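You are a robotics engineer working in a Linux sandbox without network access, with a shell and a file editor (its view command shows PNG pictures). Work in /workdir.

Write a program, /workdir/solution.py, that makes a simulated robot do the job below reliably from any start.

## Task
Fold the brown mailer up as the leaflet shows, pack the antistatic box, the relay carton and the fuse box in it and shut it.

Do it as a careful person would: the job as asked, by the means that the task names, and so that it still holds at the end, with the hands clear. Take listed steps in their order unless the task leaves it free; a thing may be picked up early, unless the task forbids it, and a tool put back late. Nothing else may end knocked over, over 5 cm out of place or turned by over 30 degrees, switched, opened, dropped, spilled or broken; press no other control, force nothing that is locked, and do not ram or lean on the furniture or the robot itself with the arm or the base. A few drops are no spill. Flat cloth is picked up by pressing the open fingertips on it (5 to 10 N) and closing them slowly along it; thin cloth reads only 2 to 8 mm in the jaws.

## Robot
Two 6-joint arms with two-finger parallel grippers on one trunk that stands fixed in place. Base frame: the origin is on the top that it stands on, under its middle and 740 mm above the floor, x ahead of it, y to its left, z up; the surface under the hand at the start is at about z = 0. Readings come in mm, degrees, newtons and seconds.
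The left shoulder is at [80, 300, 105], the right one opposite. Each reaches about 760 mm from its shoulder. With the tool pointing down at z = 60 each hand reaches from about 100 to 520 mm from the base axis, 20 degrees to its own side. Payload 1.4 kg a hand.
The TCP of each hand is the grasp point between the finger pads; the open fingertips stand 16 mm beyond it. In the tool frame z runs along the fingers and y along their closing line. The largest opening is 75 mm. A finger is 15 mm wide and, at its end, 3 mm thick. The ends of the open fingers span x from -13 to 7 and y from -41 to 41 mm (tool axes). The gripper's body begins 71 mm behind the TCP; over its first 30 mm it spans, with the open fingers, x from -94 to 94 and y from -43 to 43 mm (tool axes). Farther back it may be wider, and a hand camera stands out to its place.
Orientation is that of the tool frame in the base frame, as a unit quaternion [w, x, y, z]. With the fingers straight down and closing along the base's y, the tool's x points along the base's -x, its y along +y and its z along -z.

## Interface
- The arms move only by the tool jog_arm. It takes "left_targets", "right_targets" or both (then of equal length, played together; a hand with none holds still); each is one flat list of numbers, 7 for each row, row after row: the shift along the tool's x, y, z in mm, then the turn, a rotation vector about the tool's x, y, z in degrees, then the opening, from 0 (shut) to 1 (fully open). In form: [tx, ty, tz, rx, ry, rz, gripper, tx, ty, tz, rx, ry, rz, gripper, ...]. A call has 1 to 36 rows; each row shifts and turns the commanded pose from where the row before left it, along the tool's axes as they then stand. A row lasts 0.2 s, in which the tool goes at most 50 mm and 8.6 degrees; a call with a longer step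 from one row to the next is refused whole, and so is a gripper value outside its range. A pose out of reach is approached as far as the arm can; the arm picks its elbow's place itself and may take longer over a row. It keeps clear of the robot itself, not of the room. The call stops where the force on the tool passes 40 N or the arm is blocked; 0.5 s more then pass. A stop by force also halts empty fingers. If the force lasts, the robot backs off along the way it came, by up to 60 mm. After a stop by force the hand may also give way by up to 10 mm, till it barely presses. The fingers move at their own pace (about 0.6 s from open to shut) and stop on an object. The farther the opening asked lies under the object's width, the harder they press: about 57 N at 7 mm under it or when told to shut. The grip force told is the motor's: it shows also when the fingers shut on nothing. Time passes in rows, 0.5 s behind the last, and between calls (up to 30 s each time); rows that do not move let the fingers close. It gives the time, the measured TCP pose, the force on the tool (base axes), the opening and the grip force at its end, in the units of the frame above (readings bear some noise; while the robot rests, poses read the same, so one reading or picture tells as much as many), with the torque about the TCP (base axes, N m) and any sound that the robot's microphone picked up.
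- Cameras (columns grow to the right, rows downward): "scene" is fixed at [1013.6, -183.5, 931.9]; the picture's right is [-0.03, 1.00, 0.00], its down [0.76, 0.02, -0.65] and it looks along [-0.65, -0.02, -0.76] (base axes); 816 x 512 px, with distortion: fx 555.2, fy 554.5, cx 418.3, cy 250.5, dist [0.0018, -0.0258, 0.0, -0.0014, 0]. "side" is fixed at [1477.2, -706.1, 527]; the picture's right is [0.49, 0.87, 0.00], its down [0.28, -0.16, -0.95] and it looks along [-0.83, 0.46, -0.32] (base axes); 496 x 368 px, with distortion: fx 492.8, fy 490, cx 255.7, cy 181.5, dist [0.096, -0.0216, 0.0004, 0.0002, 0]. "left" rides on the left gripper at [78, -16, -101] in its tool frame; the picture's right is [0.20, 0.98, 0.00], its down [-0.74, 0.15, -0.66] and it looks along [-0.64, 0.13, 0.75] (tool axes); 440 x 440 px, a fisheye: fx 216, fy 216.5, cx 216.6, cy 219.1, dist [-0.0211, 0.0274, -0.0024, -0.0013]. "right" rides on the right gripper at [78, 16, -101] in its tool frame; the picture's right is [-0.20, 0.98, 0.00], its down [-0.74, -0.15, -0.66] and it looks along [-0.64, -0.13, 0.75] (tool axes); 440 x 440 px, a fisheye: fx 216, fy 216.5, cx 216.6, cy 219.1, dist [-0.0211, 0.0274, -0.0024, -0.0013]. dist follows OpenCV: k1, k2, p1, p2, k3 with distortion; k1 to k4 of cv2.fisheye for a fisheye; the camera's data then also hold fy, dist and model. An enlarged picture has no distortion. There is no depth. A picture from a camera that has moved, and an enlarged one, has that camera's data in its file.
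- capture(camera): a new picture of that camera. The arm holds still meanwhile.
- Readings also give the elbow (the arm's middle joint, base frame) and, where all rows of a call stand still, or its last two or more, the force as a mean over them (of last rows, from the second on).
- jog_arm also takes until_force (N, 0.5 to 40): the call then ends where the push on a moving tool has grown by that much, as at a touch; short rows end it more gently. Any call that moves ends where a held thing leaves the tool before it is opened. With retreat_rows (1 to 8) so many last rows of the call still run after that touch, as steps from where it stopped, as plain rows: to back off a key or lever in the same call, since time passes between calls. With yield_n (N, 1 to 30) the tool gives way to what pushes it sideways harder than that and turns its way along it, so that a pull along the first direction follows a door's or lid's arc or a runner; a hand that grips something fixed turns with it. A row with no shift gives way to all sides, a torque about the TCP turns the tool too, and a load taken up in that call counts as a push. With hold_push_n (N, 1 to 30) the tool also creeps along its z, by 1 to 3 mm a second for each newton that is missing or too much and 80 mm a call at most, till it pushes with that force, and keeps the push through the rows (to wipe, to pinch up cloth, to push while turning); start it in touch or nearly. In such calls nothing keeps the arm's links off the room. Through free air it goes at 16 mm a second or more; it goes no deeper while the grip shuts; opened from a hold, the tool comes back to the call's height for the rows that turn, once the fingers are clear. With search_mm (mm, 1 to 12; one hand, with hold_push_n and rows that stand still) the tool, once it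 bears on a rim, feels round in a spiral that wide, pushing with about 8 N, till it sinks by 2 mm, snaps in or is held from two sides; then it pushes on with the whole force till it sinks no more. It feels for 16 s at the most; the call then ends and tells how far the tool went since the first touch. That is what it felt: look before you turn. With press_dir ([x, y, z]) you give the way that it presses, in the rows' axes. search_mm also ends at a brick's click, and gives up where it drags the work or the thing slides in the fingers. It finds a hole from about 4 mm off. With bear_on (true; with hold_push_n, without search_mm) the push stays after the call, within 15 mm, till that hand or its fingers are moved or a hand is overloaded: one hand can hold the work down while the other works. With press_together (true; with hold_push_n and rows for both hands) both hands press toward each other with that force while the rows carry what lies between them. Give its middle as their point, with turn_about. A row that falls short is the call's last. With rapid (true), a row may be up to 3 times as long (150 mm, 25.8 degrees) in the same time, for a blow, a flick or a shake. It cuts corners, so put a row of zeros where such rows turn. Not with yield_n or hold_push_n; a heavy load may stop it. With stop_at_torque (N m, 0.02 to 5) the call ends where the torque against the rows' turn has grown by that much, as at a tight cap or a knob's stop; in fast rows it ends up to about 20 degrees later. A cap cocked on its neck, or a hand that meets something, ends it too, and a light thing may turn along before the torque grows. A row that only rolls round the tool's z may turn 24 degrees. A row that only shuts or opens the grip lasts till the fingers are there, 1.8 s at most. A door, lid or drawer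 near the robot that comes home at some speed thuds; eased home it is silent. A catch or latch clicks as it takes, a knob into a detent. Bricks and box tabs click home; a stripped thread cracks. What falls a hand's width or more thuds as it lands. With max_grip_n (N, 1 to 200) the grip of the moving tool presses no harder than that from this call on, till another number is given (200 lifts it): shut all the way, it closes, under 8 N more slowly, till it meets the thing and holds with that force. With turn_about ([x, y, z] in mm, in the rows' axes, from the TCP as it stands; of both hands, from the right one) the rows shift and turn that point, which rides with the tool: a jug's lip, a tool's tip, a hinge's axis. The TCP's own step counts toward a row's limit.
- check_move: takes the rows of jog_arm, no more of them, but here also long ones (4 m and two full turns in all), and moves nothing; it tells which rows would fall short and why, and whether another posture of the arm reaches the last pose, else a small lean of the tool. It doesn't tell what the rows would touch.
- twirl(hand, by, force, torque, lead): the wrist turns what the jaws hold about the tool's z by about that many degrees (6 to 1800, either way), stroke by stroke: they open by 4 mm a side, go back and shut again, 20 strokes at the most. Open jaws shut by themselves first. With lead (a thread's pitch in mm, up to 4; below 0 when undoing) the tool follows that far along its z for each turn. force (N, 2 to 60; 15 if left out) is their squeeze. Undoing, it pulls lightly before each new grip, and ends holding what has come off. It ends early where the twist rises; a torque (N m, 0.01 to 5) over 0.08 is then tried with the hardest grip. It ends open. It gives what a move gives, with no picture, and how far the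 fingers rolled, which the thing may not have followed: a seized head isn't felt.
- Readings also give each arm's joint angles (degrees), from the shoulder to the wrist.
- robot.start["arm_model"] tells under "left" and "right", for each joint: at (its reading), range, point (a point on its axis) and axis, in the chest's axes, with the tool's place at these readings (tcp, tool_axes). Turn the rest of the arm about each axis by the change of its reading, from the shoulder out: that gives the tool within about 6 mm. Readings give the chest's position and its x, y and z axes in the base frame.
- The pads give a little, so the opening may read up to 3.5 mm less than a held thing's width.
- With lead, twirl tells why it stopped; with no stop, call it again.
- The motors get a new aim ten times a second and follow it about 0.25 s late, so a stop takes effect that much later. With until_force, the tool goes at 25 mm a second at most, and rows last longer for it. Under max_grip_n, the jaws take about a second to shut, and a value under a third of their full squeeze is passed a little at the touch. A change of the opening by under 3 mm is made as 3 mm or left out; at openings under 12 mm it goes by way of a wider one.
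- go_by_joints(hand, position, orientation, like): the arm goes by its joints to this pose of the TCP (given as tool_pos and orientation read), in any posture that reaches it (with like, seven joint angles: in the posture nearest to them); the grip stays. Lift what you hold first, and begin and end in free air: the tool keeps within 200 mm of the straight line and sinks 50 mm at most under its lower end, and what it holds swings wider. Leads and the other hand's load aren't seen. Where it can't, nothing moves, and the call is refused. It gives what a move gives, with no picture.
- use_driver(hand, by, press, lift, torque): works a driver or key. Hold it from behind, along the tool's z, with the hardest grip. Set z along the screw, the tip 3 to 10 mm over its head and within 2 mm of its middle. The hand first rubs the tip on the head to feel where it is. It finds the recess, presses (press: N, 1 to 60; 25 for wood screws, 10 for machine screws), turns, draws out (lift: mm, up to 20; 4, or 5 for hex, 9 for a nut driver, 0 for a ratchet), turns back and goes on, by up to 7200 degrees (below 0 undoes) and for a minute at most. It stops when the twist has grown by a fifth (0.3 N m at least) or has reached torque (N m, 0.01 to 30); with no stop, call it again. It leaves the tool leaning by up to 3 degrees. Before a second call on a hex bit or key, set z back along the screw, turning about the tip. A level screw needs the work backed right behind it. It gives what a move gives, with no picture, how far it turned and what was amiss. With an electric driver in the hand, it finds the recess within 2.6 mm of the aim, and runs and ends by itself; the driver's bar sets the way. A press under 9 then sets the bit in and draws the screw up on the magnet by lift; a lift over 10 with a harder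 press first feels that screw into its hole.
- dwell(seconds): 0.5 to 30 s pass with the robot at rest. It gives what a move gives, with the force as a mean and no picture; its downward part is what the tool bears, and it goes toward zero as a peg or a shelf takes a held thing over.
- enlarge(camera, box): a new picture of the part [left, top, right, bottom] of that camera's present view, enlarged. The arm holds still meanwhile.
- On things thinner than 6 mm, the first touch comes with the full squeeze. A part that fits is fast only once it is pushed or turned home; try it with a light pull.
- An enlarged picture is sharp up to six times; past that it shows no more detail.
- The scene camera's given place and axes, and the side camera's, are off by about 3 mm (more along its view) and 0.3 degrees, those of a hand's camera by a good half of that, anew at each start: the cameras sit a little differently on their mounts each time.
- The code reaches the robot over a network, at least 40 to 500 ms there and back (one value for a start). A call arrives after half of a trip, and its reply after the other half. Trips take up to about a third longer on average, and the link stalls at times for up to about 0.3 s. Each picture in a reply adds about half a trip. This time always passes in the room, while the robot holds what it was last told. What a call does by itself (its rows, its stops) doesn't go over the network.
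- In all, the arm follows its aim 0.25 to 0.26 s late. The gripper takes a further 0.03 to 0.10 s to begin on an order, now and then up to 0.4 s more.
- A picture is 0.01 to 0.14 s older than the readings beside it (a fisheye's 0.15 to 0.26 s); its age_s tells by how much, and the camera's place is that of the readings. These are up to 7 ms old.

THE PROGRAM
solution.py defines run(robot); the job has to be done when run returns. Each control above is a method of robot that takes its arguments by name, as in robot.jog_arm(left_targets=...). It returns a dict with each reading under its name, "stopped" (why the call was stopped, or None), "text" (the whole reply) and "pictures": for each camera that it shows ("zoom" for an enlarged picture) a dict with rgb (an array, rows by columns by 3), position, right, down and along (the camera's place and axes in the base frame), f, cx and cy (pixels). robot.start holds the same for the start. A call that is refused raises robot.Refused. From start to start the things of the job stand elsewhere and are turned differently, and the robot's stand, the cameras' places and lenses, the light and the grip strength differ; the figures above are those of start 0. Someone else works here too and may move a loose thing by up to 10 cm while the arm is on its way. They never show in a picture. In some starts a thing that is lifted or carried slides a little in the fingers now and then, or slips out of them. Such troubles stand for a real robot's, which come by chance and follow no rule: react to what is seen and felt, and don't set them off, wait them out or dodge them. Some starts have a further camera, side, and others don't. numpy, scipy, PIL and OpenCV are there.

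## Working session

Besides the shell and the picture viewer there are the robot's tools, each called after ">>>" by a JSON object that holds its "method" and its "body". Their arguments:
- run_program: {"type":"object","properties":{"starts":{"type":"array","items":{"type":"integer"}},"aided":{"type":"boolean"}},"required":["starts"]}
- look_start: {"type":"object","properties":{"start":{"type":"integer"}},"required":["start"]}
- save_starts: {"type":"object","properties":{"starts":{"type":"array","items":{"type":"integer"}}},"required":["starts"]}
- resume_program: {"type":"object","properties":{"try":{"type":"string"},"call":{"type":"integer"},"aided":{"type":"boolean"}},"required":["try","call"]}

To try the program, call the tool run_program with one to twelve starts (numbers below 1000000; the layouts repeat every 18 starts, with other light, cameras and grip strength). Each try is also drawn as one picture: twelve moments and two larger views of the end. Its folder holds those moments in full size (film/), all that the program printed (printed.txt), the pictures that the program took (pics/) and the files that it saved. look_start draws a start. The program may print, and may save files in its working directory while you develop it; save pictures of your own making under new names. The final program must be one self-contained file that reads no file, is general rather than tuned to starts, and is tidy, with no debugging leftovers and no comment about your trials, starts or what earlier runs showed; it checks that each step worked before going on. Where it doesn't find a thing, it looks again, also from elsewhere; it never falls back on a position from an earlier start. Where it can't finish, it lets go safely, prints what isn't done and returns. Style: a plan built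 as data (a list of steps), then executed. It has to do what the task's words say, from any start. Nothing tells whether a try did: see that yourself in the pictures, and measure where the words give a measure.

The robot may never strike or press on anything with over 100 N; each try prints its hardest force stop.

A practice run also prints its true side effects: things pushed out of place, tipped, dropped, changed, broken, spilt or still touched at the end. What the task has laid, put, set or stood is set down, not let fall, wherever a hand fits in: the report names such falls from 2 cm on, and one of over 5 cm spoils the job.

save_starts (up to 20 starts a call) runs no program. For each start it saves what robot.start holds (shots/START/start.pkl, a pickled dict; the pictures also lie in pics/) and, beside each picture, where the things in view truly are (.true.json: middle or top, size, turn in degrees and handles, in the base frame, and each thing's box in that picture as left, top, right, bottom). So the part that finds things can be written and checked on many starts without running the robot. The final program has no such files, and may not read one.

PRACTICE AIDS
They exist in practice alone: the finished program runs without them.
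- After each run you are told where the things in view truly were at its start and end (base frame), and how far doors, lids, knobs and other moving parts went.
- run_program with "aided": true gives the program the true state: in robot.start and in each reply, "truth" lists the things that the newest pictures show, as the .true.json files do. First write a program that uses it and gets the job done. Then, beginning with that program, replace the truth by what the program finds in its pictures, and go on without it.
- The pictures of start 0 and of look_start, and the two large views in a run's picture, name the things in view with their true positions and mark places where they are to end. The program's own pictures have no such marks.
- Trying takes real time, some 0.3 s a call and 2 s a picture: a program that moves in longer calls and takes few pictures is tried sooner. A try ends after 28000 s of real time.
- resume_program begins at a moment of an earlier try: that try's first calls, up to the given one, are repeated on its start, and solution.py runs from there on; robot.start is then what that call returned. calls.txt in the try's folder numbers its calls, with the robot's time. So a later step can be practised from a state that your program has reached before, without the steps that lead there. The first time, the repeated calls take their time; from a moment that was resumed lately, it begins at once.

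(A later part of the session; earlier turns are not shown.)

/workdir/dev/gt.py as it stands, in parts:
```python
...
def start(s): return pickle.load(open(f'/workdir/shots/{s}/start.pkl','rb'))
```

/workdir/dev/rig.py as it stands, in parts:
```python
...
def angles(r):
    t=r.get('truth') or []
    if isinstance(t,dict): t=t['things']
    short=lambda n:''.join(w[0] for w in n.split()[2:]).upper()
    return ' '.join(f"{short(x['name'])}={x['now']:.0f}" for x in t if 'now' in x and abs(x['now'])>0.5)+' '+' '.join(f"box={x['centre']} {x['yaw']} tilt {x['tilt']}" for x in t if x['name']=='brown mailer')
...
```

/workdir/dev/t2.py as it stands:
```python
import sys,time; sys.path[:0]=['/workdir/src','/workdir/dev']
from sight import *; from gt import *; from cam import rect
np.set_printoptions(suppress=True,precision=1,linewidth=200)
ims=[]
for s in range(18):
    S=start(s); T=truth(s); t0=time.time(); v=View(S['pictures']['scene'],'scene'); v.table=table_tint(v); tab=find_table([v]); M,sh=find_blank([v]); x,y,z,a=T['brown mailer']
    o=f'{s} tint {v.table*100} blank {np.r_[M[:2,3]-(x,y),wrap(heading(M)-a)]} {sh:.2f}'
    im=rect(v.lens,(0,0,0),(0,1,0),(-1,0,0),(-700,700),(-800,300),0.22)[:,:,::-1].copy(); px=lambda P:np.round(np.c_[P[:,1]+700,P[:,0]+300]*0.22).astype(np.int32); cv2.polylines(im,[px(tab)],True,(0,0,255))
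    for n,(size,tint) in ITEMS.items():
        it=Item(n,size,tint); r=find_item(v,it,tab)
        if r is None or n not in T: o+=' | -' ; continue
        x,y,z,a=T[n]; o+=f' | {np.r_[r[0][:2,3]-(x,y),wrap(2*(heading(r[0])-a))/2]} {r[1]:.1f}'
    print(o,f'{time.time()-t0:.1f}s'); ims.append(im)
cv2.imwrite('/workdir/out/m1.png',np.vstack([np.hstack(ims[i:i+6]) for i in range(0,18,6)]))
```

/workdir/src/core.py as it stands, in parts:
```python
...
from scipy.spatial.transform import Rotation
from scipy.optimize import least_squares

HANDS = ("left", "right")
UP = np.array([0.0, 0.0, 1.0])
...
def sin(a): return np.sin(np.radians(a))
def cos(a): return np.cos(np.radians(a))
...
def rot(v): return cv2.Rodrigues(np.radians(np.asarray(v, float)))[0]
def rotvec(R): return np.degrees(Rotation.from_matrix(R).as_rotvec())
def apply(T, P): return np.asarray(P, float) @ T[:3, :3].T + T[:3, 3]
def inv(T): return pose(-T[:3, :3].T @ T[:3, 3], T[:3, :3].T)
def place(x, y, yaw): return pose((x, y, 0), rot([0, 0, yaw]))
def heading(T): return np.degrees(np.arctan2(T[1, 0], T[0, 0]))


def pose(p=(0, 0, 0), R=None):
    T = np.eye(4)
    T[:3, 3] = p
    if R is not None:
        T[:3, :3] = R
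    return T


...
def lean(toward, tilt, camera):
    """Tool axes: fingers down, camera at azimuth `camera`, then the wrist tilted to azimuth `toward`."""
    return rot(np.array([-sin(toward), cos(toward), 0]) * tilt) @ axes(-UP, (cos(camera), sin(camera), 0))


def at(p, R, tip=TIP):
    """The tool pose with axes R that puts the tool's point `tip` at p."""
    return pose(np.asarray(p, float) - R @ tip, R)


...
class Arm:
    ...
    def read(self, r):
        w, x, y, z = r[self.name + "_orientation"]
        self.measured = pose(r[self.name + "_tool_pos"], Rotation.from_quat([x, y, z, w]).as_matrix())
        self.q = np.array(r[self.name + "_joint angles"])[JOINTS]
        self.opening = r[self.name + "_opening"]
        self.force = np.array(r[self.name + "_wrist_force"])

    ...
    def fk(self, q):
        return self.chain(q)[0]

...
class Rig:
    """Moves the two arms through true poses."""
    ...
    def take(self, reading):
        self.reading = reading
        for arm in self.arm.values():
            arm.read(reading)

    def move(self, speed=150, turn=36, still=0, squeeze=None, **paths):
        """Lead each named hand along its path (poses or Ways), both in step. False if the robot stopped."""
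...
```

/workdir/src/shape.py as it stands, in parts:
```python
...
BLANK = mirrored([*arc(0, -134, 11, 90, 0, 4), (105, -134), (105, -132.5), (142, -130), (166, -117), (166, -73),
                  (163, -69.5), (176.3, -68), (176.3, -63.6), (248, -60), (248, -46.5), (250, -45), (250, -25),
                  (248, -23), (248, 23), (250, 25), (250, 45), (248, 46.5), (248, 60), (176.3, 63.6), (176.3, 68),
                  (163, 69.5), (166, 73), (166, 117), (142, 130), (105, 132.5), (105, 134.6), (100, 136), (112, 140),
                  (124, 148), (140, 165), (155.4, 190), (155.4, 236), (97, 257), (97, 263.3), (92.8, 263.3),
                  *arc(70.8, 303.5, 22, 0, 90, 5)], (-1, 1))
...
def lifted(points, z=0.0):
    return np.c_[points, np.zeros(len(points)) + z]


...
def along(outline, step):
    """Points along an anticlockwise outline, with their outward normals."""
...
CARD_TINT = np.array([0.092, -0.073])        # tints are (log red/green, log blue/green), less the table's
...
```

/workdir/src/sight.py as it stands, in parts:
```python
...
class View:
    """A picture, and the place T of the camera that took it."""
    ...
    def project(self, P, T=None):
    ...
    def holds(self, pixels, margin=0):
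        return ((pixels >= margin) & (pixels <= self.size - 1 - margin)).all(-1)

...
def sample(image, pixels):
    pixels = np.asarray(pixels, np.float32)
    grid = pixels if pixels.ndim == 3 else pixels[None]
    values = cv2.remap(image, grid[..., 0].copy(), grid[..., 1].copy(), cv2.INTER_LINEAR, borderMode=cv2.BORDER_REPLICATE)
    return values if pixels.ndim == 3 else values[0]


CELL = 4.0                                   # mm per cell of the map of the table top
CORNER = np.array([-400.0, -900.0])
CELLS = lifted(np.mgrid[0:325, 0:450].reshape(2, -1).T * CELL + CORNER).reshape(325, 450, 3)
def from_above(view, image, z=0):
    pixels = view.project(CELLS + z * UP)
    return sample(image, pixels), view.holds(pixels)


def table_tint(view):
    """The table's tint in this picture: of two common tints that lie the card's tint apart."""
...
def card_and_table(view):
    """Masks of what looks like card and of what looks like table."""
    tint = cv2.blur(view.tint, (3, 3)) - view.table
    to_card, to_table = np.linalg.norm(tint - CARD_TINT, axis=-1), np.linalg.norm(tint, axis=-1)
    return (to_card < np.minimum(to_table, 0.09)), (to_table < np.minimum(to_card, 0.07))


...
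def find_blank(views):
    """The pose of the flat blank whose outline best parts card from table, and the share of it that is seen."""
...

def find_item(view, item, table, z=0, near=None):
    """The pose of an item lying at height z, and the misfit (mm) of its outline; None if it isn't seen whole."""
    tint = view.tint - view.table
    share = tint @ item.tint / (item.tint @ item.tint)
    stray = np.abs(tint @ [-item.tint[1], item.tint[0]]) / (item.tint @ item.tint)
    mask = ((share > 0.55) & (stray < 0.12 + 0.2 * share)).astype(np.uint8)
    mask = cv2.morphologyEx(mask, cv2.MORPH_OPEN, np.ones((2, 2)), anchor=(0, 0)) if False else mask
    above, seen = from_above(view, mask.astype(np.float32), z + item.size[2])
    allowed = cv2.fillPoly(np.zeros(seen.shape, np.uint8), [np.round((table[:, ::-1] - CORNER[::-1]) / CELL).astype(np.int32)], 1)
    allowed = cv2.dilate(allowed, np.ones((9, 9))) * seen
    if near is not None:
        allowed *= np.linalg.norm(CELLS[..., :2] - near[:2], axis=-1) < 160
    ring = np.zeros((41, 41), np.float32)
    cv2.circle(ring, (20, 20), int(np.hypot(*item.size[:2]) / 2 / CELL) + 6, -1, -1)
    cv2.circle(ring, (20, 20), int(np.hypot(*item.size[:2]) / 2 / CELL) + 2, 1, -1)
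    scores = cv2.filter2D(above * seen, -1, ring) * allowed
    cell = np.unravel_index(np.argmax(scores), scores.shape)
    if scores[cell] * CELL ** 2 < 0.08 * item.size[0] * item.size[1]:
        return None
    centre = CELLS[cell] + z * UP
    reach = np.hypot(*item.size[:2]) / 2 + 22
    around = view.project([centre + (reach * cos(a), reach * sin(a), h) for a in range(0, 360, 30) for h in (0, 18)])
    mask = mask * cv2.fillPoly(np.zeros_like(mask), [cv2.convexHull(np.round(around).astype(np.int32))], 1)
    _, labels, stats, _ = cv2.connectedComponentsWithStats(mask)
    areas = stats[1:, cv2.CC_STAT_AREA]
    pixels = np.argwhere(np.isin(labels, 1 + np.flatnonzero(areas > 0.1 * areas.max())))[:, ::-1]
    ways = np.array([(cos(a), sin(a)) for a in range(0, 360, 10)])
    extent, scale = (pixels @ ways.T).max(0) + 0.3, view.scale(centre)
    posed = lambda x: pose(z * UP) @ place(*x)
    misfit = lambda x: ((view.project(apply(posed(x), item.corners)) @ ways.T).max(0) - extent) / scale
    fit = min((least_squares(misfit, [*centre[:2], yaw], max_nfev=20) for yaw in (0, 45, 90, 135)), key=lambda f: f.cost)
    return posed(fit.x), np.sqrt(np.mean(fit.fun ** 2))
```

View /workdir/out/m1.png

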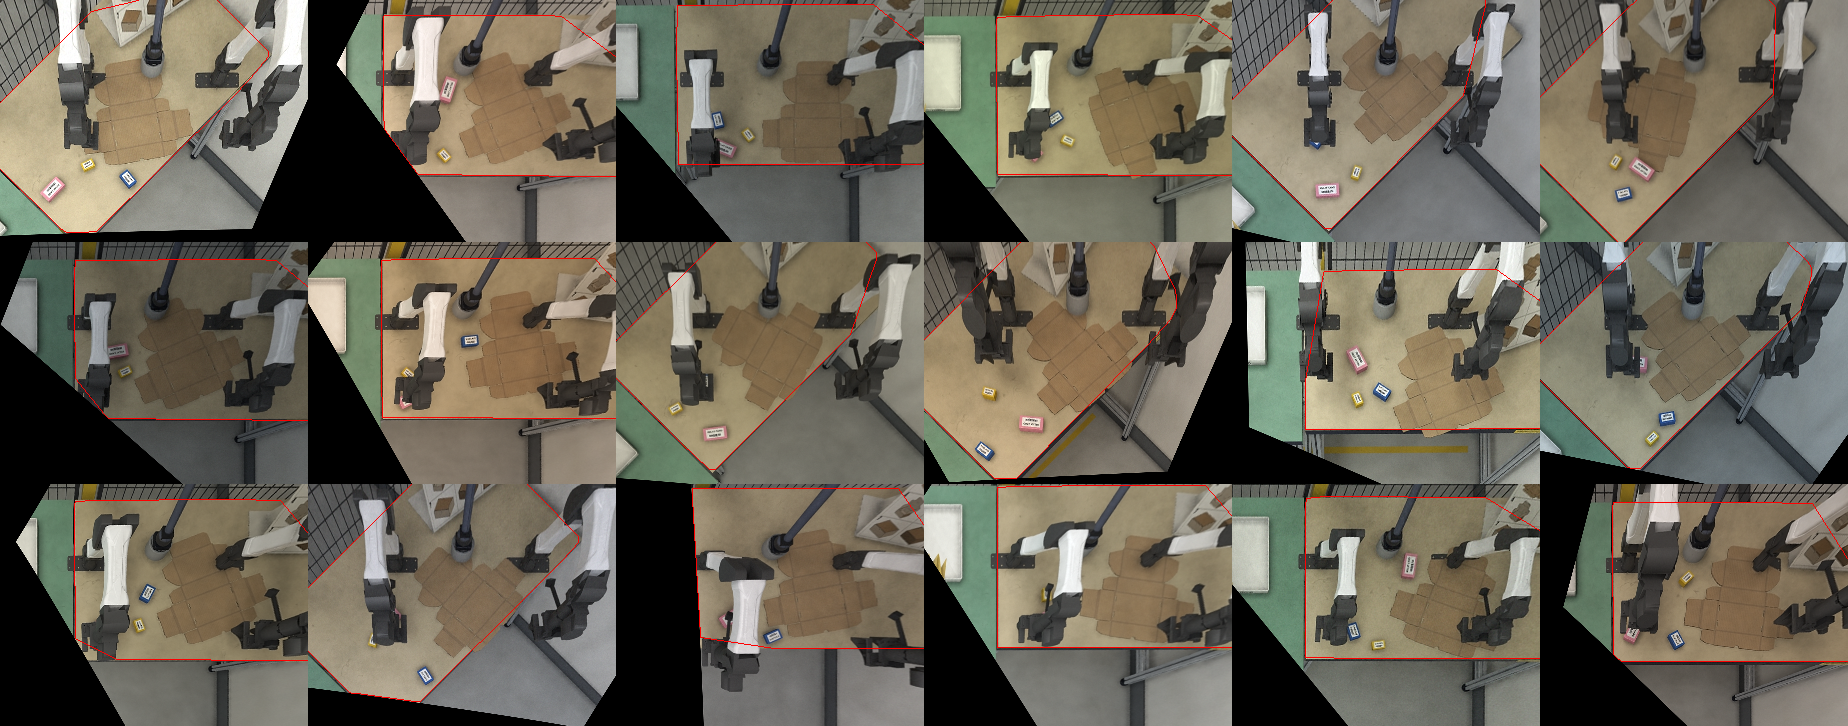

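```bash
cd /workdir; python3 - <<'E'
s=open('src/sight.py').read()
a=s.index('def find_item')
s=s[:a]+'''def find_item(view, item, table, z=0, near=None):
    """The pose of an item lying at height z, and the misfit (mm) of its outline; None if it isn't seen."""
    tint = view.tint - view.table
    share = tint @ item.tint / (item.tint @ item.tint)
    stray = np.abs(tint @ [-item.tint[1], item.tint[0]]) / (item.tint @ item.tint)
    mask = ((share > 0.5) & (stray < 0.15 + 0.2 * share)).astype(np.uint8)
    above, seen = from_above(view, mask.astype(np.float32), z + item.size[2])
    allowed = seen * cv2.fillPoly(np.zeros(seen.shape, np.uint8), [np.round((table - CORNER)[:, ::-1] / CELL).astype(np.int32)], 1)
    if near is not None:
        allowed *= np.linalg.norm(CELLS[..., :2] - near[:2], axis=-1) < 160
    radius, ring = np.hypot(*item.size[:2]) / 2, np.zeros((61, 61), np.float32)
    cv2.circle(ring, (30, 30), int(radius / CELL) + 12, -1, -1)
    cv2.circle(ring, (30, 30), int(radius / CELL) + 2, 1, -1)
    scores = cv2.filter2D(above * seen, -1, ring) * cv2.erode(allowed, np.ones((7, 7)))
    cell = np.unravel_index(np.argmax(scores), scores.shape)
    if scores[cell] * CELL ** 2 < 0.08 * item.size[0] * item.size[1]:
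        return None
    centre, reach = CELLS[cell] + z * UP, radius + 25
    around = view.project([centre + (reach * cos(a), reach * sin(a), h) for a in range(0, 360, 30) for h in (0, 18)])
    mask = mask * cv2.fillPoly(np.zeros_like(mask), [cv2.convexHull(np.round(around).astype(np.int32))], 1)
    _, labels, stats, _ = cv2.connectedComponentsWithStats(mask)
    areas = stats[1:, cv2.CC_STAT_AREA]
    pixels = np.argwhere(np.isin(labels, 1 + np.flatnonzero(areas > 0.1 * areas.max())))[:, ::-1]
    ways = np.array([(cos(a), sin(a)) for a in range(0, 360, 10)])
    extent, scale = (pixels @ ways.T).max(0) + 0.3, view.scale(centre)
    posed = lambda x: pose(z * UP) @ place(*x)
    misfit = lambda x: ((view.project(apply(posed(x), item.corners)) @ ways.T).max(0) - extent) / scale
    fit = min((least_squares(misfit, [*centre[:2], yaw], max_nfev=20) for yaw in (0, 45, 90, 135)), key=lambda f: f.cost)
    return posed(fit.x), np.sqrt(np.mean(fit.fun ** 2))


RIM, RIM_NORMALS = along(BLANK, 6)


def match_blank(view, T, reach):
    """Points of the flat blank's rim, as camera T (mailer frame) sees it, with the nearest step from card to table."""
    faces_camera = ((T[:2, 3] - RIM) * RIM_NORMALS).sum(1) > 0
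    points = lifted(RIM, np.where(faces_camera, 0, 3))
    pixels = view.project(points, T)
    side = view.project(points + lifted(RIM_NORMALS[:, ::-1] * (-1, 1)), T) - pixels
    side /= np.linalg.norm(side, axis=1, keepdims=True) + 1e-9
    out = side[:, ::-1] * (1, -1)
    out *= np.sign(((view.project(points + lifted(RIM_NORMALS), T) - pixels) * out).sum(1, keepdims=True))
    steps = np.arange(-reach - 4, reach + 4.1, 0.5)
    lines = pixels[:, None] + steps[:, None] * out[:, None]
    log = np.mean([sample(view.log, lines + k * side[:, None]) for k in (-2, 0, 2)], axis=0)
    tint = log[..., [0, 2]] - log[..., [1]] - view.table
    card = tint @ CARD_TINT / (CARD_TINT @ CARD_TINT)
    slope = lambda a: gaussian_filter1d(a, 2, axis=1, order=1) * 2
    strength = (np.clip(slope(log[..., 1]), -0.05, 0.2) - 0.6 * slope(card))[:, 8:-8]
    strength *= (card[:, 2:-14] > 0.55) & (np.linalg.norm(tint[:, 16:], axis=-1) < 0.09)
    best, each = np.clip(strength.argmax(1), 1, strength.shape[1] - 2), np.arange(len(points))
    before, peak, after = (strength[each, best + k] for k in (-1, 0, 1))
    shift = steps[8 + best] + 0.25 * np.clip((before - after) / (before - 2 * peak + after - 1e-9), -2, 2)
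    good = (peak > 0.06) & (peak >= np.maximum(before, after)) & view.holds(pixels, 6)
    return points[good], (pixels + shift[:, None] * out)[good], out[good]


def nudge(x):
    return pose(x[:3], rot(x[3:]))


def sight_blank(view, M, doubt):
    """The camera's pose in the frame of the flat blank and its covariance, from a guess `doubt` degrees off."""
    card, table = card_and_table(view)
    votes, guess = card.astype(np.float32) - table, inv(M) @ view.T
    inner, outer = lifted(RIM - 7 * RIM_NORMALS), lifted(RIM + 7 * RIM_NORMALS)

    def agreement(T):
        a, b = view.project(inner, T), view.project(outer, T)
        return np.sum(np.maximum(sample(votes, a), 0) * np.maximum(-sample(votes, b), 0) * view.holds(a))

    turns = np.linspace(-doubt, doubt, 13)
    guess = max((guess @ pose(R=rot([a, b, c])) for a in turns for b in turns for c in turns[2:-2:2]), key=agreement)
    x, prior = np.zeros(6), np.array([15, 15, 15, 4, 4, 4])
    for reach in (12, 9, 6, 4, 3, 3):
        points, pixels, out = match_blank(view, guess @ nudge(x), reach)
        if len(points) < 50:
            return None
        misfit = lambda x: np.r_[((view.project(points, guess @ nudge(x)) - pixels) * out).sum(1), x / prior]
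        fit = least_squares(misfit, x, loss="cauchy", f_scale=max(0.6, reach / 5), max_nfev=12)
        x = fit.x
    if np.sum(np.abs(fit.fun[:-6]) < 1) < 50:
        return None
    return guess @ nudge(x), 9 * np.linalg.inv(fit.jac.T @ fit.jac)


class Eyes:
    """The cameras, and what has been learnt of their true places and of the arms' true joint angles."""

    def __init__(self, rig):
        self.rig, self.pictures = rig, rig.robot.start["pictures"]
        self.fixed = [c for c in ("scene", "side") if c in self.pictures]
        self.errors = {c: np.zeros(12 if c in HANDS else 6) for c in (*HANDS, *self.fixed)}
        self.tints, self.sightings, self.blanks = {}, [], []

    def true_place(self, view, error):
        if view.camera in HANDS:
            arm, (q, tool) = self.rig.arm[view.camera], view.posture
            return arm.fk(q + error[6:]) @ inv(arm.fk(q)) @ view.given @ nudge(error[:6])
        p = self.pictures[view.camera]
        given = pose(p["position"], np.c_[p["right"], p["down"], p["along"]])
        return given @ nudge(error) @ inv(given) @ view.given

    def view(self, camera, picture):
        view = View(picture, camera)
        if camera in HANDS:
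            view.posture = (self.rig.arm[camera].q, self.rig.arm[camera].measured)
        view.T = self.true_place(view, self.errors[camera])
        view.table = self.tints[camera] if camera in self.tints else table_tint(view)
        return view

    def capture(self, camera):
        reply = self.rig.robot.capture(camera=camera)
        self.rig.take(reply)
        return self.view(camera, reply["pictures"][camera])

    def enlarge(self, camera, points):
        """An enlarged view of a fixed camera that takes in the given points; None if it doesn't see them."""
        whole = self.view(camera, self.pictures[camera])
        pixels = whole.project(points)
        low, high = np.maximum(pixels.min(0) - 6, 0), np.minimum(pixels.max(0) + 6, whole.size)
        if (high - low).min() < 24:
            return None
        reply = self.rig.robot.enlarge(camera=camera, box=[int(v) for v in (*low, *high)])
        self.rig.take(reply)
        return self.view(camera, reply["pictures"]["zoom"])

    def calibrate(self, views, M):
        """Fit cameras, joint offsets and the blank's pose to these views of it and to the earlier ones."""
        self.blanks.append([*M[:2, 3], heading(M)])
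        for view in views:
            sighting = sight_blank(view, M, 2 if view.camera in self.fixed else 8)
            if sighting:
                slack = np.diag([0.7, 0.7, 0.7, 0.2, 0.2, 0.2]) * (view.camera in HANDS)
                weights = np.linalg.cholesky(np.linalg.inv(sighting[1] + slack ** 2)).T
                self.sightings.append((view, len(self.blanks) - 1, sighting[0], weights))
        spread = np.concatenate([[1.5] * 3 + [0.2] * 3 + [0.8, 0.8, 0.8, 2.5, 2.5, 3] if c in HANDS else [3, 3, 8, 0.3, 0.3, 0.3]
                                 for c in self.errors])
        cuts = np.cumsum([len(e) for e in self.errors.values()])

        def misfit(x):
            *errors, blanks = np.split(x, cuts)
            errors, rows = dict(zip(self.errors, errors)), [x[:len(spread)] / spread]
            for view, blank, T, weights in self.sightings:
                D = inv(place(*blanks[3 * blank:3 * blank + 3]) @ T) @ self.true_place(view, errors[view.camera])
                rows.append(weights @ np.r_[D[:3, 3], rotvec(D[:3, :3])])
            return np.concatenate(rows)

        fit = least_squares(misfit, np.concatenate([*self.errors.values(), *self.blanks]), loss="soft_l1", f_scale=2, max_nfev=25)
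        *errors, blanks = np.split(fit.x, cuts)
        self.errors, self.blanks = dict(zip(self.errors, errors)), list(blanks.reshape(-1, 3))
        self.misfit = fit.fun[len(spread):].reshape(-1, 6)
        for h in HANDS:
            arm = self.rig.arm[h]
            arm.goal, arm.offset = arm.goal - arm.offset + self.errors[h][6:], self.errors[h][6:]
        for view in views:
            view.T = self.true_place(view, self.errors[view.camera])
        return place(*self.blanks[-1])
'''
open('src/sight.py','w').write(s)
s=open('src/core.py').read()
s=s.replace("from scipy.optimize import least_squares","from scipy.optimize import least_squares\nfrom scipy.ndimage import gaussian_filter1d")
open('src/core.py','w').write(s)
E
python3 dev/t2.py | cut -d']' -f3- | cut -c1-110
cat > solution.py <<'E'
import sys,pickle; sys.path[:0]=['/workdir/src']
from sight import *
np.set_printoptions(suppress=True,precision=1,linewidth=200)
def run(robot):
    sys.stdout=open('out.txt','w',buffering=1)
    g=Rig(robot,robot.start['arm_model']); E=Eyes(g)
    v=E.view('scene',robot.start['pictures']['scene']); E.tints['scene']=v.table; M,_=find_blank([v]); c=apply(M,(0,40,0)); V=[v]
    for x,y,z,tilt,turn in((300,270,130,15,0),(380,170,120,35,25),(230,190,150,0,-25),(330,340,110,45,0)):
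        P={}
        for h,s in(('left',1),('right',-1)):
            p=np.array([x,s*y,z]); az=np.degrees(np.arctan2(*(p-c)[1::-1]))%360; az=np.clip(az+s*turn,70,290)
            P[h]=at(p,lean(az,tilt,az))
        ok=g.move(**P,speed=220,turn=42,still=1)
        V+=[E.capture(h) for h in HANDS]+([E.capture('scene')] if tilt in(0,45) else [])
        print(ok,g.arm['left'].q,g.arm['right'].q)
    V+=[E.enlarge(c,apply(M,lifted(BLANK*1.1))) for c in E.fixed]
    pickle.dump((robot.start['arm_model'],M,[(v.camera,v.lens,getattr(v,'posture',None)) for v in V]),open('views.pkl','wb'))
E
```

```text
 1.08 | [ 2.7 -7.  -0.2] 1.9 | [ 0.5 -8.9 -0.1] 2.4 | [ 2.6 -7.8  1.3] 2.1 2.0s
 1.22 | [-8.5 10.8  2.4] 3.1 | - | [-6.3  6.1 -1.1] 2.1 1.7s
 1.03 | [ -5.2   0.4 -10.2] 9.5 | [-2.1 -9.5 -0. ] 3.2 | [-3.6 -9.4  1.7] 2.3 1.8s
 1.05 | [ 22.7  32.6 -86.9] 28.6 | [-4.6  3.8  5.5] 7.2 | [-2.8 -3.2 -3.4] 4.7 2.0s
 1.17 | [-4.8 -3.8 -0.7] 1.9 | [11.2 -1.7 -6.9] 17.1 | [-4.7 -3.7 -0.2] 2.5 2.1s
 0.93 | [-16.6  -1.7   0.2] 0.8 | [-14.3  -1.5  -0.2] 3.0 | [-11.2  -1.3  -6.9] 4.6 1.9s
 1.21 | [ 0.2 13.9 -0.3] 8.1 | - | [ 2.   3.8 -0.5] 1.8 1.9s
 1.12 | [ 18.2 -19.3 -87.3] 25.6 | [-0.3  3.   0.3] 3.2 | [ -7.9  -9.2 -69.3] 12.3 1.8s
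 1.18 | [-5.  -5.7 -0.2] 2.0 | - | [-5.4 -6.3 -0.6] 2.6 1.8s
 1.19 | [-7.2 -4.4 -0.3] 1.1 | [-5.7 -5.5  0.3] 2.2 | [-8.1 -6.7 -0.9] 1.7 1.7s
 1.10 | [  1.1 -10.4  -0.4] 1.7 | [-0.5 -9.6 -1.9] 2.6 | [ 0.5 -8.6  0.6] 2.1 1.9s
 1.18 | [ -0.5  25.5 -85. ] 19.1 | [-0.2 -8.8  1. ] 2.2 | [-1.3 -8.8 -0.1] 2.0 1.7s
 1.20 | - | [-2.1  6.   1. ] 2.8 | [-1.3  4.7 -0.1] 2.0 2.0s
 1.16 | [-24.9  36.1  70.6] 33.5 | [ 3.8 -1.7  0.7] 2.3 | [23.9 -8.5 79.5] 16.1 1.9s
 1.17 | [  1.3 -12.8  29.3] 18.1 | [-3.1  8.5  1. ] 2.8 | - 1.8s
 1.06 | - | - | [-9.2 -7.2 -3.4] 9.6 1.7s
 0.97 | [-9.6  3.1  0.2] 1.6 | [-6.8  1.8 -2.9] 3.6 | [-6.6  0.5 -2.8] 2.2 1.9s
 1.14 | [ 23.4 -10.4   2.9] 17.5 | [ 4.3 -3.5 -1.2] 2.2 | [ 7.1 -4.5 -0.1] 1.9 1.9s
```

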